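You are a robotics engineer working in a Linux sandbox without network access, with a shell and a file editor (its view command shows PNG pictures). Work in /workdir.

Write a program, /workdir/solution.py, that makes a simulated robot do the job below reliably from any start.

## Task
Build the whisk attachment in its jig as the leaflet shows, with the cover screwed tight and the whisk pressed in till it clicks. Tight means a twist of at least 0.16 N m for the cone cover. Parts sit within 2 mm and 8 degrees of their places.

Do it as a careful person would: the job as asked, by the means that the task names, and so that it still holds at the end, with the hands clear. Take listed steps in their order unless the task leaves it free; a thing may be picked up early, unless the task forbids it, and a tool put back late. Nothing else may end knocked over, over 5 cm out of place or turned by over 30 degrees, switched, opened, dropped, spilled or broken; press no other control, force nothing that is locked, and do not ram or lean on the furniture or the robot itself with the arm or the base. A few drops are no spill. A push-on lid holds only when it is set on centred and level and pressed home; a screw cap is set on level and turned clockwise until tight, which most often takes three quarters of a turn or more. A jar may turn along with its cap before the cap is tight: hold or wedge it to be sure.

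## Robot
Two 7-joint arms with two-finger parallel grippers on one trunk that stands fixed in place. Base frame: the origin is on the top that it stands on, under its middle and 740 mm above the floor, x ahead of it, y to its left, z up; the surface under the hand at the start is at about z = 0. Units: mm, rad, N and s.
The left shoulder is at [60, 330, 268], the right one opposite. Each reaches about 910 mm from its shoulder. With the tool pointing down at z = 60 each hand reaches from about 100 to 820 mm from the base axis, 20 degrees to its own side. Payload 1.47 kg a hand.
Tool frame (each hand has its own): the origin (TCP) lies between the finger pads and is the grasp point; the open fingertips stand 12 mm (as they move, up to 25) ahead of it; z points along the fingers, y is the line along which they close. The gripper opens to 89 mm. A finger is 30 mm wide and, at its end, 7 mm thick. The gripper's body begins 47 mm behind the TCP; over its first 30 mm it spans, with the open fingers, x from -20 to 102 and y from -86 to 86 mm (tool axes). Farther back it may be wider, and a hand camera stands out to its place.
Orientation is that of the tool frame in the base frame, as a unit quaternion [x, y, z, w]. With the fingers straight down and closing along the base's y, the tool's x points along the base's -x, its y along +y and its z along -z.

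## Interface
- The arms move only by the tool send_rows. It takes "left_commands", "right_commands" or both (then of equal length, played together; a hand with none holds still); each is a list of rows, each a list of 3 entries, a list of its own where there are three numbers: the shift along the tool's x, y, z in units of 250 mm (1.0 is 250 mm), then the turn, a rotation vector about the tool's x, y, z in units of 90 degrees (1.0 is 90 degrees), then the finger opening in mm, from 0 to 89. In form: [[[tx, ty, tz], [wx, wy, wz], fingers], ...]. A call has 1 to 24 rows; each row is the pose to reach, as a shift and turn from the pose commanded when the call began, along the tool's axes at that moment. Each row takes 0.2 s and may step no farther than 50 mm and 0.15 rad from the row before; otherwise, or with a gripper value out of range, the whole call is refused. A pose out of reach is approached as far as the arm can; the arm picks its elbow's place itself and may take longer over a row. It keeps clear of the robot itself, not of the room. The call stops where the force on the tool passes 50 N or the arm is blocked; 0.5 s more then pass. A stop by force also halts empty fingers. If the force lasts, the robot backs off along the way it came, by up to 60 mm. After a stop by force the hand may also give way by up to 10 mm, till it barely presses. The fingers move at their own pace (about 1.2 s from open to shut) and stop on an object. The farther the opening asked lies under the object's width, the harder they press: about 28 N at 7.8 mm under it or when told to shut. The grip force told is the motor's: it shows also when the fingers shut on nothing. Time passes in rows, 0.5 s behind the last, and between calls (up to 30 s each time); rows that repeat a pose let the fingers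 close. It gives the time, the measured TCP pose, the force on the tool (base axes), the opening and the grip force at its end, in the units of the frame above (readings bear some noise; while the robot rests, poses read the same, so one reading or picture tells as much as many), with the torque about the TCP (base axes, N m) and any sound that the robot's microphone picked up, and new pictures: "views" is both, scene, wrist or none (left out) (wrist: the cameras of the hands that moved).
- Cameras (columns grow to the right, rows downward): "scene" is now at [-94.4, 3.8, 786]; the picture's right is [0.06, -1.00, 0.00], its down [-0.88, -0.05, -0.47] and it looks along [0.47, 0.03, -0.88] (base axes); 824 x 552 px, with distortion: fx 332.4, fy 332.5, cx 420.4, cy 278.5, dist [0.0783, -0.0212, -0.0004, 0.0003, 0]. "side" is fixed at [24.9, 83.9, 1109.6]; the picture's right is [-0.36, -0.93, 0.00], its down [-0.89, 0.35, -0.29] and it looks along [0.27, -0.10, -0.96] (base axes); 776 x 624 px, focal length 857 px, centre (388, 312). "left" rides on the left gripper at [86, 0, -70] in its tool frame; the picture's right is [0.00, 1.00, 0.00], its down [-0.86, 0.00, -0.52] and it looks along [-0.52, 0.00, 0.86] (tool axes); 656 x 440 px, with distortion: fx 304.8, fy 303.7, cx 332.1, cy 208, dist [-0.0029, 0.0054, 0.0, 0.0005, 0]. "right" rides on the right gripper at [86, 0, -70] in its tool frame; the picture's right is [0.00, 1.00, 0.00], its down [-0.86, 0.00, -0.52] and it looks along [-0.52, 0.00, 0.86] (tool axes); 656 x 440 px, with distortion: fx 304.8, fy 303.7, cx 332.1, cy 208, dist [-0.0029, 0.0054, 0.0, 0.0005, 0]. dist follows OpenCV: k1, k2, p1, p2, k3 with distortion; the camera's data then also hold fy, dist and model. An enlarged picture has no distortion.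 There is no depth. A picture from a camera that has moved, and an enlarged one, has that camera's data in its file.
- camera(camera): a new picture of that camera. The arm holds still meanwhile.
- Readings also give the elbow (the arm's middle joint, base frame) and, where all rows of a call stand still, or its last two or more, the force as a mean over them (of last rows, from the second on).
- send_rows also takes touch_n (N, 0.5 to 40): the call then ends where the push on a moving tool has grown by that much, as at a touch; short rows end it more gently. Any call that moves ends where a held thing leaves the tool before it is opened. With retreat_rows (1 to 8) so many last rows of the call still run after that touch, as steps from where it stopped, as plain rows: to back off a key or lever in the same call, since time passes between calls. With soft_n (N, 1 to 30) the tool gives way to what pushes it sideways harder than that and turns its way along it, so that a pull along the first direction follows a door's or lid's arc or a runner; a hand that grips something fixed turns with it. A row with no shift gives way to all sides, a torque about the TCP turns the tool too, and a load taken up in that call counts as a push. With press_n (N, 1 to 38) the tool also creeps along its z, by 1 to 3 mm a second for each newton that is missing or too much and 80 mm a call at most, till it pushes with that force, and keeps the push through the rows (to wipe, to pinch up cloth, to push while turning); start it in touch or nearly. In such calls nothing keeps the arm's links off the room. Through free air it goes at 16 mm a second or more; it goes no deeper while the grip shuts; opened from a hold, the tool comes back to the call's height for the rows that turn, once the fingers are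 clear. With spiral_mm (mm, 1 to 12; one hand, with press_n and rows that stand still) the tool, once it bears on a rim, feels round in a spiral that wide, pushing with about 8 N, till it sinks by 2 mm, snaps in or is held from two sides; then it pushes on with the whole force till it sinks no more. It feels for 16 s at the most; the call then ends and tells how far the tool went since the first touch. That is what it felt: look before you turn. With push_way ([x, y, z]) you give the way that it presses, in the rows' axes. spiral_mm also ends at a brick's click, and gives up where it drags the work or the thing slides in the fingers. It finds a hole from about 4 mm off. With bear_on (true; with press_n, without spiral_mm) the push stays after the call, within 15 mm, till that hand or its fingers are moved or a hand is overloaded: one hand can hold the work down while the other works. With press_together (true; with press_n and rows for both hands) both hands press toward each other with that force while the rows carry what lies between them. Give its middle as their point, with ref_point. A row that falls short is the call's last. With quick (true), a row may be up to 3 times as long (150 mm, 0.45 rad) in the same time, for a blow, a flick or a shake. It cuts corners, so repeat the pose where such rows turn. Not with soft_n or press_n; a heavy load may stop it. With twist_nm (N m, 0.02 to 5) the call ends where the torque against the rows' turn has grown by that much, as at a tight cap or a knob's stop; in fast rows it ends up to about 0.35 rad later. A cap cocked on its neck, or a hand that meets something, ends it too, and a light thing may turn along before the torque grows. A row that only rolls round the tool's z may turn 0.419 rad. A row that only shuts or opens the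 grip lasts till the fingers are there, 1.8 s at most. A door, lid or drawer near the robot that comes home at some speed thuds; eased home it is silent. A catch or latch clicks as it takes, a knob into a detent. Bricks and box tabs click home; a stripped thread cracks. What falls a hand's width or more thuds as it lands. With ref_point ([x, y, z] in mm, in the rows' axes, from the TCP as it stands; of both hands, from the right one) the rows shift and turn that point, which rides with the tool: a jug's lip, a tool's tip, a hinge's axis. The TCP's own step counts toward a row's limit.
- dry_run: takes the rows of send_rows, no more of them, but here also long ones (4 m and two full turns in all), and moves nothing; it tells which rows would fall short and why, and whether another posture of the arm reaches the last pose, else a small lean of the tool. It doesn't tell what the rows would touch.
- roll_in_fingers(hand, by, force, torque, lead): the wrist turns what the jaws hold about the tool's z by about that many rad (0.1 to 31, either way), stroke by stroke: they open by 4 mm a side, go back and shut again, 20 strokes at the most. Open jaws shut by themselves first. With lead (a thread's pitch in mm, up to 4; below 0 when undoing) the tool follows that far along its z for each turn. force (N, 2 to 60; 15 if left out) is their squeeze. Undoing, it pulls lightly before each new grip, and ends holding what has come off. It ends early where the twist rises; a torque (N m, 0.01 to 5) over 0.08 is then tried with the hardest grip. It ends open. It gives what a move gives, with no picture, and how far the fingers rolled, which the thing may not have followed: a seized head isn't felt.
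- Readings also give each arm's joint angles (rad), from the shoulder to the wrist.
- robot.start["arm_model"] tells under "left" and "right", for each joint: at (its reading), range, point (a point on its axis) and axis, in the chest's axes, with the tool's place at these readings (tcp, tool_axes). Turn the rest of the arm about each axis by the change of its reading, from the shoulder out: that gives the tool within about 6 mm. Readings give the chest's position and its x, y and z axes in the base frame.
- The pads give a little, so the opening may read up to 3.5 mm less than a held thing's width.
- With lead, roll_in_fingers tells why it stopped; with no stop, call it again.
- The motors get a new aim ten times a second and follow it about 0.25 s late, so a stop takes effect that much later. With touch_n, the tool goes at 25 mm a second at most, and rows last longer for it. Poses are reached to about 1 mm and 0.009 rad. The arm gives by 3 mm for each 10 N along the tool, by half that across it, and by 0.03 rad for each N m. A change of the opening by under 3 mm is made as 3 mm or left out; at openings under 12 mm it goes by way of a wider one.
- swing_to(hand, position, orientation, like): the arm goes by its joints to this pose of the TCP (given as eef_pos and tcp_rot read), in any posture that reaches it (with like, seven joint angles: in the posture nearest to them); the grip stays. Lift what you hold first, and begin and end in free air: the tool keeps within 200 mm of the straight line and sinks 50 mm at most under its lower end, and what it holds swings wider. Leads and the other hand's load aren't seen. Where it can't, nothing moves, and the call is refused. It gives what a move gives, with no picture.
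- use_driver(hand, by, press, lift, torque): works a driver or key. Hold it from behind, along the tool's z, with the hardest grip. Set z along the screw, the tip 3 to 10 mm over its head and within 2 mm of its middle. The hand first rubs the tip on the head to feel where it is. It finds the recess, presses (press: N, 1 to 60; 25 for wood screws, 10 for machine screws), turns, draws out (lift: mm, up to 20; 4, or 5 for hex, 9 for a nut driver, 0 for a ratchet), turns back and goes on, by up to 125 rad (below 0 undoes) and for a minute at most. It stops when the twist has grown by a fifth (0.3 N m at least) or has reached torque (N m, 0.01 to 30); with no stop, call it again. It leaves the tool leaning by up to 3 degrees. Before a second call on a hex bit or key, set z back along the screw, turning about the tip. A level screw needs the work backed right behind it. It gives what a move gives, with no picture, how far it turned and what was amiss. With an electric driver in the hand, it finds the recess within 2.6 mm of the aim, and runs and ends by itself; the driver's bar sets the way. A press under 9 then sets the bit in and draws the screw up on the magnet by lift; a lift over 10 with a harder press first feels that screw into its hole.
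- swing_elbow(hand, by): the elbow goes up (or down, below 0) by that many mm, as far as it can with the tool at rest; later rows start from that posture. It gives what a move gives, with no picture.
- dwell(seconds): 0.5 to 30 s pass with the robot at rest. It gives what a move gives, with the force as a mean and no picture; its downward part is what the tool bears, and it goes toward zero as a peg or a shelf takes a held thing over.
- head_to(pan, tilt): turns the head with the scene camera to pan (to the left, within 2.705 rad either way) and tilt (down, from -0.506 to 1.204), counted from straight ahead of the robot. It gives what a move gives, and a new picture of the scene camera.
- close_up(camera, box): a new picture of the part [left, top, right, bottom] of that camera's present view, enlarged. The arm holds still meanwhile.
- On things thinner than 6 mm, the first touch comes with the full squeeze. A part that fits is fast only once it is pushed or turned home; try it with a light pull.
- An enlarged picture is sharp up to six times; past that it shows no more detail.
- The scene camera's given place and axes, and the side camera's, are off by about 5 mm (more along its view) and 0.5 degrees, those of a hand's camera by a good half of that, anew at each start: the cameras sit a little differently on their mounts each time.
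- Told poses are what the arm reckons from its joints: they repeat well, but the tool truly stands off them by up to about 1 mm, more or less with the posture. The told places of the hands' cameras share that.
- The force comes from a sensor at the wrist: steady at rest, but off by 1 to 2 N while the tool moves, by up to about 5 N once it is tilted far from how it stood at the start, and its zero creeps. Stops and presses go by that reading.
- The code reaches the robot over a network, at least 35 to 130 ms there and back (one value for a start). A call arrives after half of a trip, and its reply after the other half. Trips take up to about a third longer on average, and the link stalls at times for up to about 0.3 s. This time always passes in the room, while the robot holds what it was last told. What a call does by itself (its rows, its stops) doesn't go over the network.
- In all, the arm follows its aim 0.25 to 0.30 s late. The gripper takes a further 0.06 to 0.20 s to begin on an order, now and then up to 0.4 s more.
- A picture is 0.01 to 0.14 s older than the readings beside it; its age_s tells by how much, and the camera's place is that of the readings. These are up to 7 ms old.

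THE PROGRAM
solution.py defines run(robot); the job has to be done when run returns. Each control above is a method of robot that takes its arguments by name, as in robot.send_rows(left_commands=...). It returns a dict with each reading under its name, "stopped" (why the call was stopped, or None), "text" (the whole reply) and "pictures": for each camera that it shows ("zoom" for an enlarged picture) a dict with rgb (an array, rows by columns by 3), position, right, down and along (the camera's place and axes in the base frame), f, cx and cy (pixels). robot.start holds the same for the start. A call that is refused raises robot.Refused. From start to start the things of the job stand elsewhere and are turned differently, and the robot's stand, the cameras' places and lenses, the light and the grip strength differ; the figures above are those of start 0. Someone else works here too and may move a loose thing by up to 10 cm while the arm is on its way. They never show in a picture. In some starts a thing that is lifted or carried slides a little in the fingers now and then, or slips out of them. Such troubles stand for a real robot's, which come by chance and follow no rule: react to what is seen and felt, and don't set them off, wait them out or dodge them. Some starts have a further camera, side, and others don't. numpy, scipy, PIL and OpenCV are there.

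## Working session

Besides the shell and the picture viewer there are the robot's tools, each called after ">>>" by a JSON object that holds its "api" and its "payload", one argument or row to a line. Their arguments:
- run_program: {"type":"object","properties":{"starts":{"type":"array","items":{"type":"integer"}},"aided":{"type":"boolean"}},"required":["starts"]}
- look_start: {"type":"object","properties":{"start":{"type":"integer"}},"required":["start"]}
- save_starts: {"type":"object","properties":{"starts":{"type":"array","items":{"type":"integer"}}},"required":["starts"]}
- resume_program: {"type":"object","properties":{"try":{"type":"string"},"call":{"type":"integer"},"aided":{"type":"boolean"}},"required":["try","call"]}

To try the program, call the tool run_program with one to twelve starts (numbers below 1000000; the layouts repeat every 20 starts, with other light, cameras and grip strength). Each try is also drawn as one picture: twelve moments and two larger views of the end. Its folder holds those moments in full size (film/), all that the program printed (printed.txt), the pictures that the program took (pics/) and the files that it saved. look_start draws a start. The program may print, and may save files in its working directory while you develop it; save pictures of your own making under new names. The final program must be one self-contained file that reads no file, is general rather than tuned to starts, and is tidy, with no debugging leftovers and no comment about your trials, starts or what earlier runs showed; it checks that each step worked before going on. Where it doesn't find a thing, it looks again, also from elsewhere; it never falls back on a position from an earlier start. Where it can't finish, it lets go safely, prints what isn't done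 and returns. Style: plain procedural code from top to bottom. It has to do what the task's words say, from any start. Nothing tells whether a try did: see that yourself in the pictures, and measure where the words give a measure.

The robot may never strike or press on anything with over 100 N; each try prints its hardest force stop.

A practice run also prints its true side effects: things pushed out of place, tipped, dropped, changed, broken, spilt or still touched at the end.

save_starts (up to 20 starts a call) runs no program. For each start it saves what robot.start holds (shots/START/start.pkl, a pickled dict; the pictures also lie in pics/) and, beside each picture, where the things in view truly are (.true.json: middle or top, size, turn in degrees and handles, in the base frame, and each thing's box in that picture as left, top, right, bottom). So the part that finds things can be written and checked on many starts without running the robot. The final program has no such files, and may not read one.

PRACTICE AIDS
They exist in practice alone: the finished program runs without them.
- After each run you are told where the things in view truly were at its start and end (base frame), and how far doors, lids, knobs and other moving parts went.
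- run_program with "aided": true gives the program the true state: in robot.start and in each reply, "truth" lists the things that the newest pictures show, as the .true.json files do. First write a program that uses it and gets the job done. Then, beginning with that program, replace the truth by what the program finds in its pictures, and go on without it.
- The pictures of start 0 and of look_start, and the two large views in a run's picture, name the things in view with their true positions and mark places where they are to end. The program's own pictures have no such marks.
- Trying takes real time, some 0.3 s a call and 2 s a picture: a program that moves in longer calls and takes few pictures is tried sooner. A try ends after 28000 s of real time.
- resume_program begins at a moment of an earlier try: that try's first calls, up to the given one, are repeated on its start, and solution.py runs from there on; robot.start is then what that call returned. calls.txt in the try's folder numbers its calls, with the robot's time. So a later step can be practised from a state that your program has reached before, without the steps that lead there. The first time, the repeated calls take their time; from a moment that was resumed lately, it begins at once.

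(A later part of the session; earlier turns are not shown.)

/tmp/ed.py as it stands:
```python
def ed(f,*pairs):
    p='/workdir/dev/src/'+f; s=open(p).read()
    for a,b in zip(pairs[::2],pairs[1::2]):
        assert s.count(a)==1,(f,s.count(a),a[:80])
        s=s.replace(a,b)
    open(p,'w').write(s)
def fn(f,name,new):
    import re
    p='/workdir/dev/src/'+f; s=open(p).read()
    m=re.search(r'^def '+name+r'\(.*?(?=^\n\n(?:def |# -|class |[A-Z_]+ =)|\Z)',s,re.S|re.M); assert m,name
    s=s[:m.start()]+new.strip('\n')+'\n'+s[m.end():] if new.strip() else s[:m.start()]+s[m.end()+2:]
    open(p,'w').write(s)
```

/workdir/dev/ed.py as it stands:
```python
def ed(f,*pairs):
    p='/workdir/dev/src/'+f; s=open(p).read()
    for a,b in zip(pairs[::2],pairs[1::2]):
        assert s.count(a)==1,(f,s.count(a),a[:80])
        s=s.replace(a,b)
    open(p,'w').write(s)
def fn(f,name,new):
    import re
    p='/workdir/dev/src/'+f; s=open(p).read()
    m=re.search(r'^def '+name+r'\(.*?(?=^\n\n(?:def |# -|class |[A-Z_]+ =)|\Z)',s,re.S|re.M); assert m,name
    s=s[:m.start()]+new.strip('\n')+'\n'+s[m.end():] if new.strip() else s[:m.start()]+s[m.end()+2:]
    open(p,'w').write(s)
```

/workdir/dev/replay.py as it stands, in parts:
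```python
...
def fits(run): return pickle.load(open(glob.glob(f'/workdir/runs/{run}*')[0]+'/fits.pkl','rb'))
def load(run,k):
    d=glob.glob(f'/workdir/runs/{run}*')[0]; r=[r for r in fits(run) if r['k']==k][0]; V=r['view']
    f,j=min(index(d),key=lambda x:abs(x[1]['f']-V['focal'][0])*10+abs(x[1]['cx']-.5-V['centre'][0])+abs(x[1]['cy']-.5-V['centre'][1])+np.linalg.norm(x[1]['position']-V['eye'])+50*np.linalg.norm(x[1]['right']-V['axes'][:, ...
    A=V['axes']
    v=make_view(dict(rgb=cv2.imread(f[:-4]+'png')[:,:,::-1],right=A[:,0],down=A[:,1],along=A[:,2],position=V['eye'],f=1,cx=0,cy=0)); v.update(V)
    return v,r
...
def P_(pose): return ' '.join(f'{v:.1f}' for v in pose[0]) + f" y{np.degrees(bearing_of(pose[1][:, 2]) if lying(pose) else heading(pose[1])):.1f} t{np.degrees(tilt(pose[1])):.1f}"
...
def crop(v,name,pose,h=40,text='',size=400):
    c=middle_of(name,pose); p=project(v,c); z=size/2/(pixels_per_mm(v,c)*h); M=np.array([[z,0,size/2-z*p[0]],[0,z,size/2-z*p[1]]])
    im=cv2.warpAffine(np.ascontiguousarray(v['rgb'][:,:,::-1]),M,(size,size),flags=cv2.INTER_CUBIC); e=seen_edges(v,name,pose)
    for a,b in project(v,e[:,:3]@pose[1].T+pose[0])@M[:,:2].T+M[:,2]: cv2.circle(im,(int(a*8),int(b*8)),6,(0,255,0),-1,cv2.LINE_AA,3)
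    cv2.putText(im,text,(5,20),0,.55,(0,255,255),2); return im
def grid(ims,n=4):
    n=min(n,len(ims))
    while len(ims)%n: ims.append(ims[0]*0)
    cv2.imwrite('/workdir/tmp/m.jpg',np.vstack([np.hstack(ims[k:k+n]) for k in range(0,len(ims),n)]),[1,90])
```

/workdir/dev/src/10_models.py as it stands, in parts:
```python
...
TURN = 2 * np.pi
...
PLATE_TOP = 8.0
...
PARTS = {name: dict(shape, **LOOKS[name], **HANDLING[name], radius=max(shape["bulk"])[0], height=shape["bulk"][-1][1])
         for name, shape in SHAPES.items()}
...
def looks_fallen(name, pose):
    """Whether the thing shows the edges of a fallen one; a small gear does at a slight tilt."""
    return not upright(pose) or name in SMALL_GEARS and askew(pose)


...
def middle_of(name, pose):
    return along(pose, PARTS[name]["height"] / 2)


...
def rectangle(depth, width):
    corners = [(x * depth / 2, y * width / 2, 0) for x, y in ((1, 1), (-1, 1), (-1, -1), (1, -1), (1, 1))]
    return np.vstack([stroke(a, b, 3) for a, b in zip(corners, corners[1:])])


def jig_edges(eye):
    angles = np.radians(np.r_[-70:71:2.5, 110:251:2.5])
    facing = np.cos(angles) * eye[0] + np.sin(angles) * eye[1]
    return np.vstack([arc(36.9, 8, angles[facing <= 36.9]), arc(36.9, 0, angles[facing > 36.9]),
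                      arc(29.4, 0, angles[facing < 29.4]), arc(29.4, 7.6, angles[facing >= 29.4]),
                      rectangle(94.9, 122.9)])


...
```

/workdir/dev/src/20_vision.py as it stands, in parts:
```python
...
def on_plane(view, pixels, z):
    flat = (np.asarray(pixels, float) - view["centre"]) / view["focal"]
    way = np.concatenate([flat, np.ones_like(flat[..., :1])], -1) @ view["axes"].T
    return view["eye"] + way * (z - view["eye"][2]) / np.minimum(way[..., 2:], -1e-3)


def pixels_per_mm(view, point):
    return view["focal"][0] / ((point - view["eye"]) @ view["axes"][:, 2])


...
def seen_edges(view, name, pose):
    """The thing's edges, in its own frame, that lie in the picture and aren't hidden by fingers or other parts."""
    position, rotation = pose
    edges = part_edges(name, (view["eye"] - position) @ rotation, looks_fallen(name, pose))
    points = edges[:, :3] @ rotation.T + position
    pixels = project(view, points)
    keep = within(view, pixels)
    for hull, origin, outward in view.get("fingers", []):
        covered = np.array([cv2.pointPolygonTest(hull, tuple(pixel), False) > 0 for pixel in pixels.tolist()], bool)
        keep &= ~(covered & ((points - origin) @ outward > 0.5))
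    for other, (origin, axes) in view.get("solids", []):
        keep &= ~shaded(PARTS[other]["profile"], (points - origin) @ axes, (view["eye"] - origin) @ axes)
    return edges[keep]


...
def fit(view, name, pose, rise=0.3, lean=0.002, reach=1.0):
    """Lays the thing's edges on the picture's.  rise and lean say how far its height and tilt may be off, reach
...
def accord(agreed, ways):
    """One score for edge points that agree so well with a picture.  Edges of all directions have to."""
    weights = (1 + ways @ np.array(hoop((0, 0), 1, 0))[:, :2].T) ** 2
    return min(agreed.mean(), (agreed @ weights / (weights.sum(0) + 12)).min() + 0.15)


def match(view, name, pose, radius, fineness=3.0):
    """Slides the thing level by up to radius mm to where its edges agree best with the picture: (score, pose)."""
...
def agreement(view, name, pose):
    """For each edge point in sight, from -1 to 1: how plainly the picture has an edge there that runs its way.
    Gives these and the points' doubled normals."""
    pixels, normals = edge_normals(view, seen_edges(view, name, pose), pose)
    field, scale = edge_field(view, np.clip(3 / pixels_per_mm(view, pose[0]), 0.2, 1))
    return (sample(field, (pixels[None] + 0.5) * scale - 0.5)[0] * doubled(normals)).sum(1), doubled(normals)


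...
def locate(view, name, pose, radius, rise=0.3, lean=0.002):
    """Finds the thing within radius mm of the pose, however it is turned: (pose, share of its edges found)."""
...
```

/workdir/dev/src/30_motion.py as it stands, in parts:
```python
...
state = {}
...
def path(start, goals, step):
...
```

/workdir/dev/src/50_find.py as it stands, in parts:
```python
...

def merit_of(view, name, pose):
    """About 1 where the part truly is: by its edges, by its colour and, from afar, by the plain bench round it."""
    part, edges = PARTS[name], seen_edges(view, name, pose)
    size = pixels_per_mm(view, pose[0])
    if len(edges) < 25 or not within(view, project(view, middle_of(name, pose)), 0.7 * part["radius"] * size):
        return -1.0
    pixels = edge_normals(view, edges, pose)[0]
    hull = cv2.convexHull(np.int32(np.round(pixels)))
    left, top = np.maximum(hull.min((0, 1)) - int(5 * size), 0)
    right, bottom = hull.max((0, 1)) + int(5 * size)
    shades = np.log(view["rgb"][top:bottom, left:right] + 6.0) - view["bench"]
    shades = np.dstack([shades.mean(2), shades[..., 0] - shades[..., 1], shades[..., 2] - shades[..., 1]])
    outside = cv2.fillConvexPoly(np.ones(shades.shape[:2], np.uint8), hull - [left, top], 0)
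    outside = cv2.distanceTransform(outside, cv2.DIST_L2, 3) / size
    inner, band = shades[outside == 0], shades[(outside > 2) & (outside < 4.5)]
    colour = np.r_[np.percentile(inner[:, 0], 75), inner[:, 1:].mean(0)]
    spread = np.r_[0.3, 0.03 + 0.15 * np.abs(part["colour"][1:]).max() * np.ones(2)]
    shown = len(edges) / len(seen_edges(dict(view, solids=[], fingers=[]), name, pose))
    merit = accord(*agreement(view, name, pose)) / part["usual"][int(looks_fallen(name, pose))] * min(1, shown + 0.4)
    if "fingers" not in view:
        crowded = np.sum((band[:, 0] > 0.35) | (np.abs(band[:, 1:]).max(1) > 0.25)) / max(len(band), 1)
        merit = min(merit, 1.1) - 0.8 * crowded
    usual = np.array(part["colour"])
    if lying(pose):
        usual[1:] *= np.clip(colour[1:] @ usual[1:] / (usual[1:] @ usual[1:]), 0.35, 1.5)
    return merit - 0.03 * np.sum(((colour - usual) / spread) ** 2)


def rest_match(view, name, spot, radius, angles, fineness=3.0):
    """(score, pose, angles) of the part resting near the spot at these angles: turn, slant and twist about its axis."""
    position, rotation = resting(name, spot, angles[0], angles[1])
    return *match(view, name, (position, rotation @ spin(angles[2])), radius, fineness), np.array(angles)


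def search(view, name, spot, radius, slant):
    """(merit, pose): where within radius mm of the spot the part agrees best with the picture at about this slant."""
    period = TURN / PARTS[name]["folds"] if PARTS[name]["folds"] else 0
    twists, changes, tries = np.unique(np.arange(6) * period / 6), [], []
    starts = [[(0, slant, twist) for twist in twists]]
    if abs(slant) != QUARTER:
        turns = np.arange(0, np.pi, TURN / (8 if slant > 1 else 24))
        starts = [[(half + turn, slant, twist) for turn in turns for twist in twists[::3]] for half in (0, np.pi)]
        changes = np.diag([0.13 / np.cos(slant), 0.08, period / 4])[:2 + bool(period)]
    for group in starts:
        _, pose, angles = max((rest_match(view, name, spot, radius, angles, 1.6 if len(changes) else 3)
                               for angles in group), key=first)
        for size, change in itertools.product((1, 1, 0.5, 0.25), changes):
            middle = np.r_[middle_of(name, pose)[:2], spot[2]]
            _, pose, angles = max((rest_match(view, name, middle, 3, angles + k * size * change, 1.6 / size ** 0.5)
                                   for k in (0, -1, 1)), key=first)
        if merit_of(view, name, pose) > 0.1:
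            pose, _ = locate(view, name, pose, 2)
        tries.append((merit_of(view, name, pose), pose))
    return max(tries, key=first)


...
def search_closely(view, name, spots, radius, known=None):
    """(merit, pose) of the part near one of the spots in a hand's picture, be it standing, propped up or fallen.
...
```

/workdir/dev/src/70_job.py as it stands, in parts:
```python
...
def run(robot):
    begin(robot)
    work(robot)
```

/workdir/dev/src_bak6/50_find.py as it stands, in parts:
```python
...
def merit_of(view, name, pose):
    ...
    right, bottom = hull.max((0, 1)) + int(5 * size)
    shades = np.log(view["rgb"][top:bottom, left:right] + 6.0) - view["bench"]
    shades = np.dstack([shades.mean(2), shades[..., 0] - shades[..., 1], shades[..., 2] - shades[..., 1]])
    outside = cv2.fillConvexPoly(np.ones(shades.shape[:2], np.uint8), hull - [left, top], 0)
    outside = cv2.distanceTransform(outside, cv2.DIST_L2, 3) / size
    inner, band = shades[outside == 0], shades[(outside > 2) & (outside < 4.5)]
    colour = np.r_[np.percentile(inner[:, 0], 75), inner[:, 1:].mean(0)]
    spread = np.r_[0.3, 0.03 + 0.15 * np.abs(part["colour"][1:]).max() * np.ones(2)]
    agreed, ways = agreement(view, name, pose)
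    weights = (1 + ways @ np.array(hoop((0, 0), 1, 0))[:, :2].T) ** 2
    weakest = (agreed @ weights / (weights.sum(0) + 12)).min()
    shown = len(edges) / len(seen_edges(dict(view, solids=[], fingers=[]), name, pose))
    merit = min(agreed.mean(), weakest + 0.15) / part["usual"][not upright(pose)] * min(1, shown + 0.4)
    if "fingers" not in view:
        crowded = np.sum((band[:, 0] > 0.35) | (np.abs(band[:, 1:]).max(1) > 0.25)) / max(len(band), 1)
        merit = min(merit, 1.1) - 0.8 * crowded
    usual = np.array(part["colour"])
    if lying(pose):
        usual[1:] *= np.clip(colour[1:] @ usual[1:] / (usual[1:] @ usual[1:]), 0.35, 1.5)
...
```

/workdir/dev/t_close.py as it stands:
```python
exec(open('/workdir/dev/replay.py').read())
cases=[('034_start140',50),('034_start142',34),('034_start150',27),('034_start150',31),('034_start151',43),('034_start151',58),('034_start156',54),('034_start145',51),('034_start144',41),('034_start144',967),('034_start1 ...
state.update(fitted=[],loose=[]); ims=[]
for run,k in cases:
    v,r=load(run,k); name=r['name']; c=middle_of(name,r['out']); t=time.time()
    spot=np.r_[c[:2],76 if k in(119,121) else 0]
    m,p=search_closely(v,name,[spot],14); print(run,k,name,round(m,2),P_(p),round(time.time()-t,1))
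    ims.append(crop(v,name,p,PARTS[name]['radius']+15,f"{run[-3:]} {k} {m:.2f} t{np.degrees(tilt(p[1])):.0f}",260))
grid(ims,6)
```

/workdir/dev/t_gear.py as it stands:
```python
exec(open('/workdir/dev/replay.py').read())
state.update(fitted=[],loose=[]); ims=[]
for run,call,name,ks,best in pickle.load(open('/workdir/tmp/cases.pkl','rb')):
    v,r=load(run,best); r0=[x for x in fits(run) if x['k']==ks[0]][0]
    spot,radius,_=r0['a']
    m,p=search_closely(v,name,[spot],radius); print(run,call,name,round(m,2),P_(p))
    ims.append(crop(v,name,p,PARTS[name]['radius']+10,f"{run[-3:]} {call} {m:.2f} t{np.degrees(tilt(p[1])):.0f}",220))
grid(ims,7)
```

```bash
cd /workdir; export OMP_NUM_THREADS=1; awk -F'[][]' '$2>=183 && $2<=243' runs/049_start223/log.txt | grep -v "swin\|head\|dry" | sed 's/ T .* g / g /' | cut -c1-170 | head -100
```

```text
[183]   fit 52 planet 266.5 1.9 36.8 y-27.2 t0.1 s 0.93
[183] MARK 6 fitted
[183] >> take planet
[184] send r 335.1 328.3 -461.5 319.1 y-74.5 l0.3 F -0.2 0.0 -0.1 g 0.0 w 22.0  
[185] send r 336.0 330.6 -459.7 320.0 y-74.5 l-0.2 F -0.3 -0.2 0.0 g 0.1 w 22.0  
[187] send l 339.5 431.3 335.0 96.6 y112.4 l22.7 F 0.4 -0.2 -0.1 g 0.0 w 56.8  
[188]   srchw 386.5 444.1 23.2 y-69.0 t90.8 1.12
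[188]   fit 53 whisk 386.7 443.6 23.1 y-69.0 t90.7 s 0.51
[189] send l 341.0 429.8 330.6 74.0 y111.1 l22.8 F 0.4 -0.4 -0.3 g 0.0 w 56.8  
[190] send l 343.5 430.5 330.1 33.9 y111.2 l23.3 F 0.3 -0.3 0.1 g 0.0 w 56.8 touch=4 
[191] send l 345.2 430.7 330.1 34.1 y111.2 l23.3 F -0.8 -0.5 2.9 g 27.4 w 43.1  
[191] >> put_down left
[192] send l 346.2 430.3 329.9 44.5 y111.1 l23.3 F 0.6 -0.7 -1.1 g 27.1 w 43.1  
[194] send l 348.6 504.3 338.7 53.2 y111.6 l31.0 F 0.1 -0.4 -0.8 g 26.7 w 43.1  
[195] send l 351.3 503.5 339.1 33.0 y111.7 l31.2 F 0.1 -0.4 0.7 g 27.5 w 43.1 touch=3 stopped in row 10 (left hand): TOUCH
[196] send l 352.8 503.5 339.1 33.0 y111.7 l31.2 F 0.3 -0.4 -0.3 g 0.0 w 48.1  
[197] send l 353.6 503.0 339.0 40.5 y111.7 l31.2 F 0.1 -0.7 -0.6 g 0.0 w 48.1  
[198] send l 354.6 503.0 339.0 41.6 y111.7 l31.2 F 0.3 -0.4 -0.7 g 0.0 w 52.8  
[198] MARK 6 fitted
[198] >> take planet
[200] send l 358.1 410.0 399.8 66.2 y122.9 l-8.8 F 0.2 0.0 -0.3 g 0.1 w 28.9  
[201]   srch 54 planet 414.5 397.1 -0.0 y15.0 t0.0 s -0.14
[201]   srch 55 planet 365.2 415.9 2.2 y28.9 t16.7 s -1.0
[201]   srch 56 planet 407.5 420.6 5.8 y-45.1 t48.7 s -0.05
[201]   srch 57 planet 420.6 437.8 7.7 y112.4 t90.0 s -1.0
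[201]   fit 58 planet 385.2 414.3 7.9 y124.2 t91.1 s 0.03
[201] TROUBLE the planet isn't where it was seen
[201] MARK trouble
[201] >> survey
[202] send l 362.3 328.5 461.4 319.5 y74.5 l0.2 F 0.0 -0.2 -0.3 g 0.0 w 28.9  
[213] NOTED 29s whisk 459 452 T83; cover 98 53; spindle 255 153; ring gear 290 234; bearing 136 -261; seal 376 295; spacer 380 -15; planet 424 70 T53 MISSING []
[213] >> take planet
[215] send l 408.2 413.5 69.4 69.7 y-5.4 l-8.3 F 0.2 -0.4 -0.3 g 0.0 w 22.0  
[216] send l 409.5 415.0 71.1 69.8 y-4.8 l-8.8 F 0.3 -0.5 -0.3 g 0.0 w 22.0  
[217]   srch 59 planet 417.6 71.6 -0.0 y22.1 t0.0 s 0.51
[217]   srch 60 planet 432.1 71.2 3.3 y6.0 t24.7 s 0.37
[217]   srch 61 planet 446.6 74.3 5.7 y-2.5 t47.6 s 0.81
[217]   srch 62 planet 419.9 71.4 7.7 y0.9 t88.9 s 0.91
[219] send l 414.1 412.6 71.1 66.6 y0.7 l-8.6 F 0.5 -0.5 -0.7 g 0.1 w 28.9  
[220]   srch 63 planet 418.0 71.3 -0.0 y26.2 t0.0 s 0.77
[220]   srch 64 planet 429.4 71.4 3.3 y-12.2 t25.8 s 0.36
[220]   srch 65 planet 419.5 72.3 6.1 y-16.2 t52.2 s 0.54
[220]   srch 66 planet 430.1 71.6 8.3 y-177.5 t93.4 s 0.82
[220]   fit 67 planet 420.4 72.4 4.9 y-17.0 t50.3 s 0.39
[220]   fit 68 planet 420.9 72.4 4.4 y-16.9 t50.3 s 0.38
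[220]   fit 69 planet 418.0 71.4 -1.6 y26.6 t7.1 s 0.69
[220]   fit 70 planet 417.7 71.4 -1.4 y26.5 t7.6 s 0.71
[220]   fit 71 planet 431.1 71.1 6.7 y178.9 t90.0 s 0.86
[220]   fit 72 planet 431.1 71.1 6.7 y178.9 t89.9 s 0.87
[221] send l 421.1 418.0 71.0 58.7 y0.2 l-0.1 F 0.5 -0.1 -0.2 g 0.0 w 28.9  
[222]   srch 73 planet 418.0 70.9 -0.0 y24.3 t0.0 s 0.42
[222]   srch 74 planet 423.0 80.7 4.0 y25.1 t31.6 s 0.34
[222]   srch 75 planet 424.6 71.0 5.9 y-11.5 t49.9 s 0.77
[222]   srch 76 planet 438.8 80.8 9.4 y114.3 t100.3 s -0.03
[222]   fit 77 planet 422.2 81.3 5.3 y5.5 t34.0 s 0.23
[222]   fit 78 planet 421.5 81.6 6.3 y2.6 t35.5 s 0.25
[222]   fit 79 planet 417.8 70.5 -0.3 y24.2 t3.1 s 0.4
[222]   fit 80 planet 417.5 70.5 0.1 y24.3 t3.4 s 0.37
[222]   fit 81 planet 424.4 70.8 4.5 y-0.7 t49.7 s 0.61
[222]   fit 82 planet 424.8 70.8 4.1 y-0.7 t49.6 s 0.62
[222]   fit 83 planet 418.4 71.0 -1.4 y25.4 t8.2 s 0.41
[224] send l 424.7 415.5 73.6 69.4 y-11.2 l-8.5 F 0.6 -0.7 -0.6 g 0.1 w 22.0  
[225]   srch 84 planet 417.7 71.7 0.0 y16.4 t0.0 s 0.51
[225]   srch 85 planet 431.5 70.4 3.2 y-1.9 t24.7 s 0.32
[225]   srch 86 planet 446.6 75.1 5.6 y-2.1 t46.5 s 0.76
[225]   srch 87 planet 419.9 71.4 7.6 y-0.4 t86.6 s 0.93
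[225] TROUBLE the fingers have no room at the planet
[225] MARK trouble
[225] >> survey
[226] send l 429.3 331.9 460.4 319.4 y74.2 l0.3 F 0.3 -0.2 -0.3 g 0.1 w 22.0  
[227] send l 430.1 330.2 460.6 320.3 y74.6 l-0.0 F 0.2 -0.1 -0.2 g 0.1 w 22.0  
[238] NOTED 33s whisk 459 452 T83; cover 98 53; spindle 255 153; ring gear 290 234; bearing 136 -261; seal 376 295; spacer 380 -15; planet 424 70 T54 MISSING []
[238] >> take planet
[240] send l 476.7 414.1 70.1 68.8 y-3.2 l-8.6 F 0.2 -0.5 -0.4 g 0.1 w 28.9  
[241]   srch 88 planet 417.8 71.4 -0.0 y25.7 t0.0 s 0.66
[241]   srch 89 planet 432.7 70.8 4.0 y2.2 t30.4 s 0.37
[241]   srch 90 planet 442.9 94.5 5.8 y19.8 t48.7 s -1.0
[241]   srch 91 planet 429.8 71.4 7.6 y-178.6 t88.9 s 0.85
[241]   fit 92 planet 430.7 71.0 6.3 y-0.7 t40.4 s 0.45
[241]   fit 93 planet 430.7 71.0 6.3 y-1.2 t40.7 s 0.44
[241]   fit 94 planet 417.5 71.1 -1.8 y24.6 t9.3 s 0.72
[241]   fit 95 planet 417.6 71.0 -1.9 y24.4 t9.7 s 0.78
[241]   fit 96 planet 430.8 71.0 6.6 y179.0 t90.0 s 0.84
[241]   fit 97 planet 430.8 71.0 6.6 y179.0 t90.0 s 0.85
[242] send l 484.0 418.0 71.4 58.2 y0.1 l-0.0 F 0.4 -0.4 -0.7 g 0.1 w 28.9  
[243]   srch 98 planet 418.0 71.2 -0.0 y20.5 t0.0 s 0.4
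[243]   srch 99 planet 422.8 58.5 3.8 y7.0 t29.3 s 0.33
[243]   srch 100 planet 426.6 61.0 6.4 y121.1 t56.8 s 0.47
[243]   srch 101 planet 438.3 61.5 7.9 y-98.7 t91.1 s -0.33
[243]   fit 102 planet 423.0 59.7 4.0 y6.6 t29.7 s 0.29
[243]   fit 103 planet 421.8 59.9 5.2 y8.3 t30.1 s 0.27
[243]   fit 104 planet 419.1 71.7 -1.7 y22.2 t3.2 s 0.42
[243]   fit 105 planet 419.3 71.9 -2.3 y22.8 t4.8 s 0.39
[243]   fit 106 planet 428.2 60.7 3.9 y119.9 t57.4 s 0.34
[243]   fit 107 planet 429.0 60.2 3.1 y117.8 t59.7 s 0.3
[243]   fit 108 planet 417.6 71.3 -2.1 y25.6 t14.7 s 0.33
[243] TROUBLE the planet isn't where it was seen
[243] MARK trouble
[243] >> survey
```

```bash
cd /workdir; export OMP_NUM_THREADS=1; cat > tmp/p1.py <<'E'
import sys,re; sys.path.insert(0,'dev')
from replay import *
state.update(fitted=[],loose=[])
true=load('049_start223',72)[1]['out']; ims=[]
for k in (62,72,75,87,97,100):
    v,r=load('049_start223',k)
    p,s=locate(v,'planet',true,3); p,s=fit(v,'planet',p,rise=1,lean=0.05)
    a,w=agreement(v,'planet',p)
    print(k,P_(p),round(s,2),round(merit_of(v,'planet',p),2),round(a.mean(),2),len(a),'chosen',P_(r['out']),r['share'],r['a'])
    ims.append(crop(v,'planet',p,22,f'{k}',330))
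for k in (141,357,460,470,491,501):
    v,r=load('049_start223',k); a,w=agreement(v,'planet',r['out']); print(k,P_(r['out']),round(merit_of(v,'planet',r['out']),2),round(a.mean(),2),round(accord(a,w),2),len(a))
    ims.append(crop(v,'planet',r['out'],22,f'{k}',330))
grid(ims,4)
E
python tmp/p1.py
```

```text
62 431.1 71.2 6.7 y178.8 t90.1 0.87 0.96 0.48 246 chosen 419.9 71.4 7.7 y0.9 t88.9 0.9114572030631658 (array([428.24019545,  69.44942773,   0.        ]), 14, 0)
72 431.1 71.1 6.6 y178.9 t89.9 0.87 0.96 0.48 241 chosen 431.1 71.1 6.7 y178.9 t89.9 0.87022257 ()
75 431.4 70.7 6.5 y178.8 t90.0 0.84 0.98 0.5 239 chosen 424.6 71.0 5.9 y-11.5 t49.9 0.7714645559377096 (array([418.41364114,  71.3738567 ,  -0.        ]), 14, 0.72)
87 431.2 70.9 6.5 y178.7 t90.1 0.77 0.95 0.48 254 chosen 419.9 71.4 7.6 y-0.4 t86.6 0.9260832026597388 (array([428.42762773,  70.25476388,   0.        ]), 14, 0)
97 430.8 71.0 6.6 y179.0 t90.0 0.84 0.91 0.46 246 chosen 430.8 71.0 6.6 y179.0 t90.0 0.8468823 ()
100 431.4 71.0 6.5 y178.8 t89.9 0.84 0.98 0.5 239 chosen 426.6 61.0 6.4 y121.1 t56.8 0.4729245808577073 (array([418.41654561,  71.14946263,  -0.        ]), 14, 0.72)
141 243.4 -50.4 15.6 y-180.0 t83.1 0.82 0.46 0.41 230
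357 242.9 49.9 15.6 y88.6 t79.7 0.85 0.46 0.43 238
460 243.9 61.1 15.6 y177.1 t80.8 1.03 0.55 0.52 230
470 235.2 62.9 15.9 y-89.6 t91.1 0.89 0.48 0.46 240
491 243.5 56.7 12.7 y179.6 t83.2 0.99 0.55 0.5 237
501 240.4 -61.1 7.7 y89.6 t88.8 0.71 0.36 0.36 230
```

View /workdir/tmp/m.jpg

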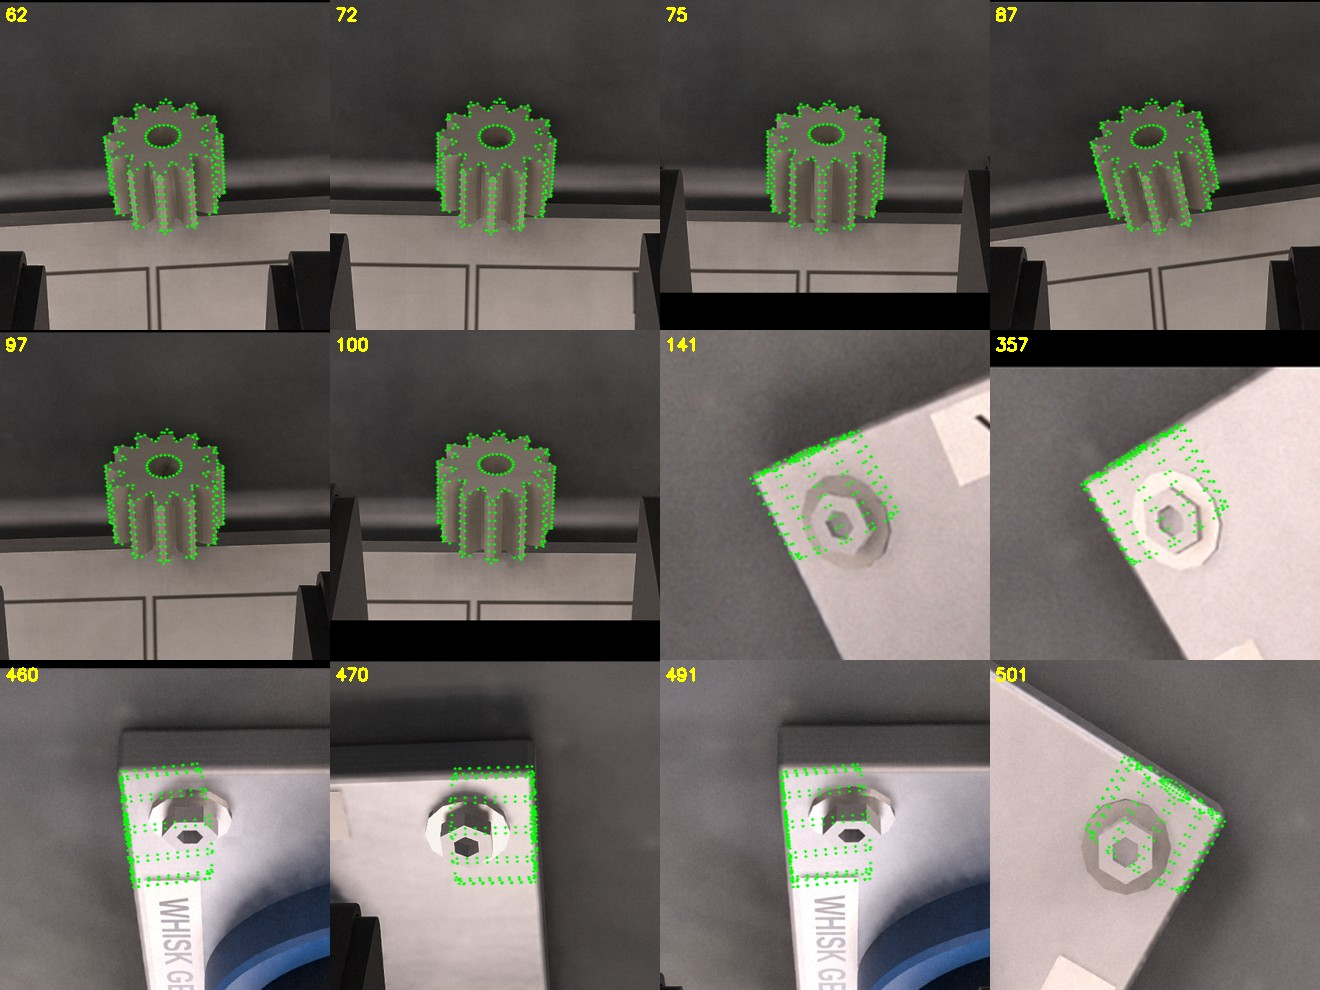

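```bash
cd /workdir; export OMP_NUM_THREADS=1; cat > tmp/m2.py <<'E'
import re,glob,collections,numpy as np
res=collections.defaultdict(list)
for f in sorted(glob.glob('runs/04[3-9]*/log.txt')):
    on=False; calls=collections.OrderedDict()
    for l in open(f):
        if '>>' in l: on='take' in l
        m=re.match(r'\[(\d+)\]   srch (\d+) ([a-z ]+) \S+ \S+ \S+ y\S+ t(\S+) s (\S+)',l)
        if on and m: calls.setdefault(m[1],[]).append((m[3],float(m[4]),float(m[5]),f[5:17],int(m[2])))
    for c in calls.values():
        if len(c)==1 or c[0][2]>=max(x[2] for x in c): res[c[0][0]].append(c[0][2:])
for k,v in res.items(): print(k,len(v),np.percentile([x[0] for x in v],[5,25,50,75]).round(2),sorted(v)[:7] if k in('planet','sun pinion') else '')
E
python tmp/m2.py; python dev/t_gear.py > tmp/gear0.txt; cp tmp/m.jpg tmp/gear0.jpg; python dev/t_close.py > tmp/close0.txt; cat dev/t_scene.py dev/t_wide.py
```

```text
seal 65 [0.97 1.01 1.03 1.05] 
cup 60 [0.9  1.   1.05 1.09] 
bush 55 [0.9  0.98 1.02 1.05] 
sun pinion 53 [1.1  1.46 1.51 1.54] [(0.19, '044_start164', 47), (1.06, '044_start167', 28), (1.09, '049_start227', 29), (1.1, '048_start207', 35), (1.16, '048_start214', 29), (1.38, '049_start231', 28), (1.39, '044_start171', 28)]
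carrier 50 [1.09 1.17 1.21 1.25] 
planet 139 [1.96 1.98 2.01 2.03] [(1.34, '048_start216', 47), (1.58, '049_start226', 52), (1.74, '047_start206', 70), (1.85, '048_start214', 89), (1.9, '044_start165', 50), (1.94, '049_start223', 47), (1.95, '049_start226', 39)]
ring gear 42 [1.33 1.37 1.37 1.39] 
spindle 42 [1.11 1.13 1.14 1.16] 
spacer 43 [0.89 0.97 1.   1.04] 
bearing 53 [1.01 1.06 1.11 1.15] 
cover 40 [0.9  0.97 1.02 1.06] 
import sys; sys.path.insert(0,'/workdir/dev'); from sv import *
import collections
sel=[int(a) for a in sys.argv[1:]]
for S,v in list(scenes('026*'))+list(scenes('029*')):
    if sel and S not in sel: continue
    t0=time.time(); T=[t for t in truth(S%20) if t['name'] in NAMES]
    state.clear(); state.update({'fitted':[],'loose':[],'looked in vain':[],'last had':{}}); state['jig']=find_jig(v); state['furniture'],flat,free=find_furniture(v,state['jig'])
    note_parts(v,flat,free); things=state['loose']
    def err(n,p): return min(np.linalg.norm(along(p,PARTS[n]['height']/2)[:2]-t['centre'][:2]) for t in T+[dict(name=k,centre=np.array([999.,999])) for k in NAMES] if NAMES[t['name']]==n)
    bad=[(t['name'],along(t['pose'],0).round().tolist(),round(np.degrees(tilt(t['pose'][1])))) for t in things if err(t['name'],t['pose'])>24 or (t['name']!='whisk' and not upright(t['pose']))]
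    print(S,round(time.time()-t0),'s bad',bad,'miss',missing_parts(),'furn',len(state['furniture']),flush=True)
    pickle.dump(dict(state,plain=cv2.distanceTransform(cv2.medianBlur(free * np.uint8((np.abs(flat.mean(2)) < 0.4) & (np.ptp(flat, axis=2) < 0.2)), 5), cv2.DIST_L2, 3)),open(f'/workdir/tmp/surv{S%20}.pkl','wb'))
exec(open('/workdir/dev/replay.py').read())
ims=[]
for a in sys.argv[1:]:
    run,c=a.split(':'); w=wide(run,int(c)); state.clear(); state.update(w['state']); state.setdefault('last had',{}); state.update({'loose':[],'looked in vain':[]})
    state['furniture'],flat,free=find_furniture(w,state['jig']); t=time.time(); note_parts(w,flat,free)
    odd=[t for t in state['loose'] if t['name']!='whisk' and askew(t['pose'])]
    print(a,round(time.time()-t),[(t['name'],P_(t['pose']),round(merit_of(w,t['name'],t['pose']),2)) for t in odd],'missing',missing_parts(),flush=True)
    ims+=[crop(w,t['name'],t['pose'],45,a) for t in odd]
if ims: grid(ims)
```

```bash
cd /workdir; export OMP_NUM_THREADS=1; python - <<'E'
import sys; sys.path.insert(0,'dev')
from ed import *
ed('20_vision.py','''    """The thing's edges, in its own frame, that lie in the picture and aren't hidden by fingers or other parts."""
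''','''    """The thing's edges, in its own frame, that lie in the picture and aren't hidden by fingers or other parts.
    Where those of a fallen part crowd together, they are thinned out."""
''','''    return edges[keep]
''','''    edges, pixels = edges[keep], pixels[keep]
    if name in PARTS and name != "whisk" and looks_fallen(name, pose):
        edges = edges[np.unique(pixels // (0.9 * pixels_per_mm(view, position)) @ [1, 1j], return_index=True)[1]]
    return edges
''')
ed('50_find.py','''    merit = accord(*agreement(view, name, pose)) / part["usual"][int(looks_fallen(name, pose))] * min(1, shown + 0.4)
''','''    usual = part["usual"][1] if looks_fallen(name, pose) else max(part["usual"][0], 0.55 * ("fingers" in view))
    merit = accord(*agreement(view, name, pose)) / usual * min(1, shown + 0.4)
''')
E
cat >> tmp/p1.py <<'E'
for k in (62,72,75,87,97,100,141,357,460,470,491,501):
    v,r=load('049_start223',k); r0=[x for x in fits('049_start223') if x['view']['call']==r['view']['call']][0]
    spot=np.r_[middle_of('planet',r['out'])[:2],8*(r['out'][0][2]>10)] if k>100 else r0['a'][0]
    m,p=search_closely(v,'planet',[spot],14); print(k,round(m,2),P_(p))
E
python tmp/p1.py | cut -c1-90; (python dev/t_gear.py > tmp/gear1.txt; cp tmp/m.jpg tmp/gear1.jpg; python dev/t_close.py > tmp/close1.txt); paste -d'|' tmp/gear0.txt <(cut -d' ' -f3- tmp/gear1.txt); paste -d'|' tmp/close0.txt <(cut -d' ' -f3- tmp/close1.txt)
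```

```text
62 431.1 71.2 6.6 y178.8 t90.1 0.87 0.97 0.49 167 chosen 419.9 71.4 7.7 y0.9 t88.9 0.91145
72 431.2 71.1 6.5 y178.8 t89.9 0.9 0.97 0.49 168 chosen 431.1 71.1 6.7 y178.9 t89.9 0.8702
75 431.4 70.7 6.5 y178.8 t90.1 0.86 1.04 0.53 169 chosen 424.6 71.0 5.9 y-11.5 t49.9 0.771
87 431.3 70.9 6.3 y178.9 t90.1 0.79 0.94 0.47 163 chosen 419.9 71.4 7.6 y-0.4 t86.6 0.9260
97 430.9 71.0 6.5 y179.0 t90.0 0.88 1.0 0.51 166 chosen 430.8 71.0 6.6 y179.0 t90.0 0.8468
100 431.5 71.0 6.4 y178.7 t89.8 0.87 1.01 0.52 157 chosen 426.6 61.0 6.4 y121.1 t56.8 0.47
141 243.4 -50.4 15.6 y-180.0 t83.1 0.67 0.34 0.34 123
357 242.9 49.9 15.6 y88.6 t79.7 0.63 0.32 0.32 125
460 243.9 61.1 15.6 y177.1 t80.8 0.84 0.42 0.42 118
470 235.2 62.9 15.9 y-89.6 t91.1 0.7 0.37 0.37 127
491 243.5 56.7 12.7 y179.6 t83.2 0.73 0.37 0.37 114
501 240.4 -61.1 7.7 y89.6 t88.8 0.61 0.31 0.31 131
62 0.95 431.1 71.2 6.6 y178.8 t90.2
72 0.99 421.1 71.3 6.4 y-1.1 t90.1
75 0.8 424.9 71.1 5.7 y-11.0 t47.6
87 0.96 430.2 70.9 7.6 y178.0 t90.0
97 0.93 420.8 71.2 6.4 y-1.0 t90.1
100 0.79 424.6 71.1 5.8 y-10.7 t48.7
141 0.54 240.2 -47.0 17.7 y-90.0 t70.2
357 0.43 242.6 48.8 14.7 y81.3 t60.2
460 0.81 243.9 61.4 15.6 y177.5 t78.5
470 0.74 227.5 56.1 14.4 y0.4 t56.8
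491 0.75 243.4 61.0 15.6 y177.8 t82.0
501 0.56 240.3 -51.4 7.7 y-85.0 t87.7
047_start208 241 ring gear 1.24 355.3 118.2 6.6 y97.5 t16.5|ring gear 1.24 355.3 118.2 6.6 y97.5 t16.5
047_start208 243 ring gear 1.22 356.0 118.0 6.3 y87.9 t15.6|ring gear 1.22 356.0 118.0 6.3 y87.9 t15.6
047_start209 187 ring gear 1.33 326.1 -137.2 4.8 y160.4 t11.0|ring gear 1.33 326.1 -137.2 4.8 y160.4 t11.0
047_start209 189 ring gear 1.32 325.8 -137.1 4.7 y160.5 t11.0|ring gear 1.32 325.8 -137.1 4.7 y160.5 t11.0
047_start212 218 planet 1.08 529.3 -104.5 7.9 y97.5 t91.1|planet 1.16 529.6 -104.6 8.3 y98.3 t93.4
047_start212 221 planet 1.03 528.8 -94.5 7.3 y-82.0 t90.1|planet 1.05 530.1 -104.4 7.9 y97.5 t91.1
047_start212 239 planet 1.01 529.9 -104.6 7.3 y98.1 t89.9|planet 1.05 528.5 -94.2 7.7 y-81.7 t88.9
047_start212 261 planet 1.03 528.3 -94.5 6.9 y-81.9 t90.2|planet 1.08 529.5 -104.2 7.9 y97.7 t91.1
047_start212 283 planet 1.09 528.7 -94.1 7.7 y-80.5 t88.9|planet 1.19 530.1 -104.2 7.9 y98.1 t91.1
048_start204 205 planet 1.05 515.5 98.8 7.4 y-47.7 t86.6|planet 1.05 515.4 98.8 7.6 y-48.0 t86.6
048_start204 215 planet 1.01 522.2 91.2 7.6 y132.2 t91.1|planet 1.03 522.1 91.3 8.2 y132.3 t93.4
048_start204 237 planet 1.02 515.4 98.9 7.4 y-47.7 t88.9|planet 1.02 522.4 91.7 7.8 y133.6 t91.1
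048_start204 248 planet 1.04 522.5 91.2 7.9 y132.3 t92.3|planet 1.03 515.6 98.9 7.6 y-47.7 t88.9
048_start204 276 planet 1.03 515.1 98.6 7.4 y-47.9 t88.9|planet 1.06 515.0 98.7 7.5 y-47.8 t87.7
048_start204 375 planet 0.98 521.9 91.5 7.6 y132.1 t91.1|planet 1.01 515.0 99.2 7.4 y-48.0 t90.0
048_start204 387 planet 0.98 522.3 91.6 7.6 y132.2 t91.1|planet 1.0 515.4 99.3 7.6 y-47.8 t86.6
048_start211 199 planet 1.11 337.9 -139.1 7.5 y-117.8 t90.0|planet 1.13 337.9 -139.0 7.6 y-118.8 t88.9
048_start211 205 planet 1.11 338.1 -140.8 7.7 y-118.0 t91.1|planet 0.96 333.3 -150.2 7.6 y66.9 t85.4
048_start211 231 planet 1.07 338.2 -138.5 7.7 y-115.8 t88.9|planet 1.14 338.2 -138.7 7.5 y-117.8 t88.9
048_start211 237 planet 1.13 338.0 -140.9 7.8 y-119.1 t91.1|planet 1.03 337.5 -140.7 7.9 y-114.6 t91.1
048_start214 259 planet 1.08 399.5 -82.4 7.3 y-126.5 t87.7|planet 1.09 393.5 -90.5 7.6 y53.4 t88.9
034_start140 50 planet 1.13 474.6 -120.6 7.7 y175.1 t88.9 1.1|planet 1.12 474.7 -120.6 7.7 y175.1 t87.7 1.2
034_start142 34 sun pinion 1.01 261.0 5.0 7.4 y-95.1 t88.9 2.2|sun pinion 0.92 260.2 5.1 7.3 y-93.7 t88.9 2.4
034_start150 27 planet 1.08 434.9 86.3 7.3 y131.9 t90.0 1.1|planet 1.12 428.0 94.0 7.4 y-48.1 t90.0 1.3
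034_start150 31 bush 0.87 422.5 53.1 7.5 y-84.3 t0.7 1.1|bush 0.87 422.5 53.1 7.5 y-84.3 t0.7 1.3
034_start151 43 sun pinion 1.11 88.5 -163.9 4.7 y-179.8 t78.5 2.2|sun pinion 1.14 88.5 -163.9 4.8 y-179.1 t78.5 2.5
034_start151 58 sun pinion 1.29 210.2 19.3 7.4 y-168.9 t90.0 2.3|sun pinion 1.29 210.2 19.2 8.0 y-168.9 t91.1 2.6
034_start156 54 planet 0.98 428.0 121.7 7.7 y-0.9 t90.0 1.4|planet 1.08 427.9 121.7 7.8 y-1.2 t91.1 1.3
034_start145 51 planet 1.13 502.8 -220.5 8.0 y40.9 t92.3 1.4|planet 1.05 502.6 -220.3 7.9 y39.4 t91.1 1.4
034_start144 41 carrier 0.97 259.4 76.4 5.5 y46.2 t19.1 5.7|carrier 0.97 259.4 76.4 5.5 y46.2 t19.1 6.4
034_start144 967 carrier 0.96 258.6 76.4 5.3 y168.2 t17.8 8.0|carrier 0.96 258.6 76.4 5.3 y168.2 t17.8 9.3
034_start150 787 spindle 0.35 323.2 -40.0 19.6 y0.3 t102.6 3.0|spindle 0.6 338.8 -65.3 19.9 y91.0 t109.5 3.3
034_start155 970 sun pinion 1.13 327.2 -145.1 7.4 y33.3 t88.9 2.9|sun pinion 1.0 327.6 -144.8 6.5 y32.7 t85.4 3.1
034_start155 805 sun pinion 0.97 327.1 -145.2 8.2 y33.6 t91.1 3.1|sun pinion 0.93 327.1 -145.3 8.2 y34.0 t91.1 3.1
034_start156 213 seal -0.14 347.7 26.6 7.0 y72.2 t41.9 0.7|seal -0.24 368.1 55.9 6.2 y-114.9 t36.1 0.8
034_start150 170 spindle 0.23 403.9 -45.7 15.3 y79.0 t47.1 2.8|spindle 0.44 416.4 -58.7 19.9 y82.2 t109.5 3.2
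034_start141 110 seal 0.57 430.0 -80.8 7.9 y-89.6 t48.8 0.7|seal 0.44 430.4 -79.9 7.5 y-96.7 t45.3 0.7
034_start156 119 seal 0.84 333.1 51.4 82.3 y-156.0 t36.1 3.6|seal 0.85 332.3 51.4 82.3 y-150.3 t36.1 3.6
034_start156 121 seal 0.74 331.5 50.3 83.0 y-162.2 t30.1 3.6|seal 0.74 331.5 50.3 83.0 y-161.6 t30.1 3.7
```

```bash
cd /workdir; export OMP_NUM_THREADS=1; cat > tmp/p2.py <<'E'
import sys,re; sys.path.insert(0,'dev')
from replay import *
state.update(fitted=[],loose=[])
v,r=load('049_start223',75); spot=r['a'][0]
for turn in np.radians([-15,0,15,165,180,195,90]):
    for tw in (0,TURN/24):
        for rad,sp in ((14,spot),(2,np.array([426,71,0]))):
            s,p,a=rest_match(v,'planet',sp,rad,(turn,0,tw),1.6); print(f'{np.degrees(turn):4.0f} {tw:.2f} r{rad} {s:.2f}',middle_of('planet',p).round(1),end=' | ')
        print()
import cProfile,pstats
cProfile.run("search_closely(v,'planet',[spot],14)",'tmp/prof'); pstats.Stats('tmp/prof').sort_stats('cumtime').print_stats(14)
E
python tmp/p2.py | cut -c1-150
```

```text
 -15 0.00 r14 0.27 [424.5  69.7   7.7] |  -15 0.00 r2 0.28 [424.6  69.9   7.7] | 
 -15 0.26 r14 0.24 [425.2  70.8   7.7] |  -15 0.26 r2 0.24 [425.3  70.4   7.7] | 
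   0 0.00 r14 0.38 [425.2  70.8   7.7] |    0 0.00 r2 0.40 [425.3  71.    7.7] | 
   0 0.26 r14 0.20 [423.8  71.4   7.7] |    0 0.26 r2 0.26 [423.9  71.    7.7] | 
  15 0.00 r14 0.25 [425.2  71.9   7.7] |   15 0.00 r2 0.25 [424.6  71.6   7.7] | 
  15 0.26 r14 0.23 [425.2  71.4   7.7] |   15 0.26 r2 0.22 [425.3  71.6   7.7] | 
 165 0.00 r14 0.26 [425.2  69.7   7.7] |  165 0.00 r2 0.27 [424.6  69.9   7.7] | 
 165 0.26 r14 0.26 [425.2  70.8   7.7] |  165 0.26 r2 0.25 [425.3  71.    7.7] | 
 180 0.00 r14 0.36 [425.2  70.8   7.7] |  180 0.00 r2 0.35 [425.3  71.    7.7] | 
 180 0.26 r14 0.27 [425.2  70.8   7.7] |  180 0.26 r2 0.27 [424.6  71.    7.7] | 
 195 0.00 r14 0.23 [424.5  71.9   7.7] |  195 0.00 r2 0.25 [423.9  71.5   7.7] | 
 195 0.26 r14 0.21 [425.2  71.4   7.7] |  195 0.26 r2 0.25 [425.3  71.6   7.7] | 
  90 0.00 r14 0.23 [433.7  57.9   7.7] |   90 0.00 r2 0.11 [426.7  69.3   7.7] | 
  90 0.26 r14 0.23 [434.4  57.9   7.7] |   90 0.26 r2 0.11 [428.8  69.3   7.7] | 
Sun Dec 27 04:44:08 2026    tmp/prof

         399131 function calls (399059 primitive calls) in 1.477 seconds

   Ordered by: cumulative time
   List reduced from 221 to 14 due to restriction <14>

   ncalls  tottime  percall  cumtime  percall filename:lineno(function)
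        1    0.000    0.000    1.477    1.477 {built-in method builtins.exec}
        1    0.000    0.000    1.477    1.477 <string>:1(<module>)
        1    0.000    0.000    1.477    1.477 <string>:1060(search_closely)
        4    0.001    0.000    1.339    0.335 <string>:1029(search)
  178/106    0.001    0.000    1.105    0.010 {built-in method builtins.max}
      370    0.023    0.000    1.078    0.003 <string>:451(match)
      334    0.002    0.000    1.006    0.003 <string>:1023(rest_match)
      505    0.106    0.000    0.869    0.002 <string>:342(seen_edges)
      288    0.001    0.000    0.608    0.002 <string>:1043(<genexpr>)
      505    0.012    0.000    0.586    0.001 <string>:280(part_edges)
      505    0.470    0.001    0.525    0.001 <string>:240(shaded)
      125    0.000    0.000    0.400    0.003 <string>:1039(<genexpr>)
      370    0.274    0.001    0.274    0.001 {matchTemplate}
       12    0.002    0.000    0.230    0.019 <string>:406(fit)
```

```bash
cd /workdir; export OMP_NUM_THREADS=1; cat > tmp/p2.py <<'E'
import sys,re; sys.path.insert(0,'dev')
from replay import *
state.update(fitted=[],loose=[])
v,r=load('049_start223',75); spot=r['a'][0]
res=[rest_match(v,'planet',spot,14,(turn,0,tw),1.6) for turn in np.arange(24)*TURN/24 for tw in (0,TURN/24)]
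for s,p,a in sorted(res,key=first)[::-1][:10]: print(round(s,2),np.degrees(a).round(),middle_of('planet',p).round(1))
for sl in (0,.72,1.24):
    m,p=search(v,'planet',spot,14,sl); print(sl,round(m,2),P_(p),middle_of('planet',p).round(1))
E
python tmp/p2.py | cut -c1-150
```

```text
0.38 [105.   0.   0.] [435.9  85.8   7.7]
0.38 [0. 0. 0.] [425.2  70.8   7.7]
0.37 [285.   0.   0.] [434.4  85.1   7.7]
0.36 [105.   0.  15.] [435.9  85.8   7.7]
0.36 [180.   0.   0.] [425.2  70.8   7.7]
0.35 [285.   0.  15.] [434.4  85.1   7.7]
0.35 [255.   0.  15.] [425.8  83.    7.7]
0.3 [270.   0.  15.] [435.8  57.8   7.7]
0.28 [240.   0.  15.] [433.7  81.    7.7]
0.27 [345.   0.   0.] [424.5  69.7   7.7]
0 0.28 434.0 79.6 7.7 y99.1 t84.3 [433.1  84.6   8.2]
0.72 0.8 424.9 71.1 5.7 y-11.0 t47.6 [428.6  70.4   9.2]
1.24 0.36 432.8 70.5 2.2 y8.4 t16.7 [434.3  70.6   7.2]
```

```bash
cd /workdir; export OMP_NUM_THREADS=1; python - <<'E'
import sys; sys.path.insert(0,'dev')
from ed import *
ed('50_find.py','''        turns = np.arange(0, np.pi, TURN / (8 if slant > 1 else 24))
        starts = [[(half + turn, slant, twist) for turn in turns for twist in twists[::3]] for half in (0, np.pi)]
''','''        sectors = np.split(np.linspace(0, TURN, 8 if slant > 1 else 24, endpoint=False), 4 if "fingers" in view else 2)
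        starts = [[(turn, slant, twist) for turn in turns for twist in twists[::3]] for turns in sectors]
''',
'''def merit_of(view, name, pose):''','''def on_plate_rim(view, pixels):
    """Which of the pixels show the outline of the jig's plate."""
    x, y, _ = np.abs((on_plane(view, pixels, PLATE_TOP) - state["jig"][0]) @ state["jig"][1]).T
    return np.abs(np.maximum(x - PLATE[0] / 2, y - PLATE[1] / 2)) < 1


def merit_of(view, name, pose):''',
'''    merit = accord(*agreement(view, name, pose)) / usual * min(1, shown + 0.4)
''','''    agreed, ways = agreement(view, name, pose)
    merit = accord(np.minimum(agreed, 1 - 0.85 * on_plate_rim(view, pixels)), ways) / usual * min(1, shown + 0.4)
''')
ed('10_models.py','rectangle(94.9, 122.9)','rectangle(*PLATE)')
E
sed -n 1,22p dev/src/10_models.py
```

```text
"""Builds the whisk attachment in its jig, in the leaflet's order.

Units are mm, rad and N.  A part's pose is (position of the middle of its underside, rotation matrix).
A hand's pose is [x, y, z, yaw, lean]: at yaw 0 and lean 0 the fingers point down and the camera faces the robot.
"""
import functools
import itertools

import cv2
import numpy as np
from scipy.spatial.transform import Rotation

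TURN = 2 * np.pi
QUARTER = TURN / 4
UP = np.array([0.0, 0.0, 1.0])

# ---------------------------------------------------------------- the parts

PLATE_TOP = 8.0
HOLDER_TOP = 16.0
PIN_CIRCLE = 13.2
PIN_SPOTS = [PIN_CIRCLE * np.array([np.cos(a), np.sin(a), 0]) for a in np.arange(3) * TURN / 3]
```

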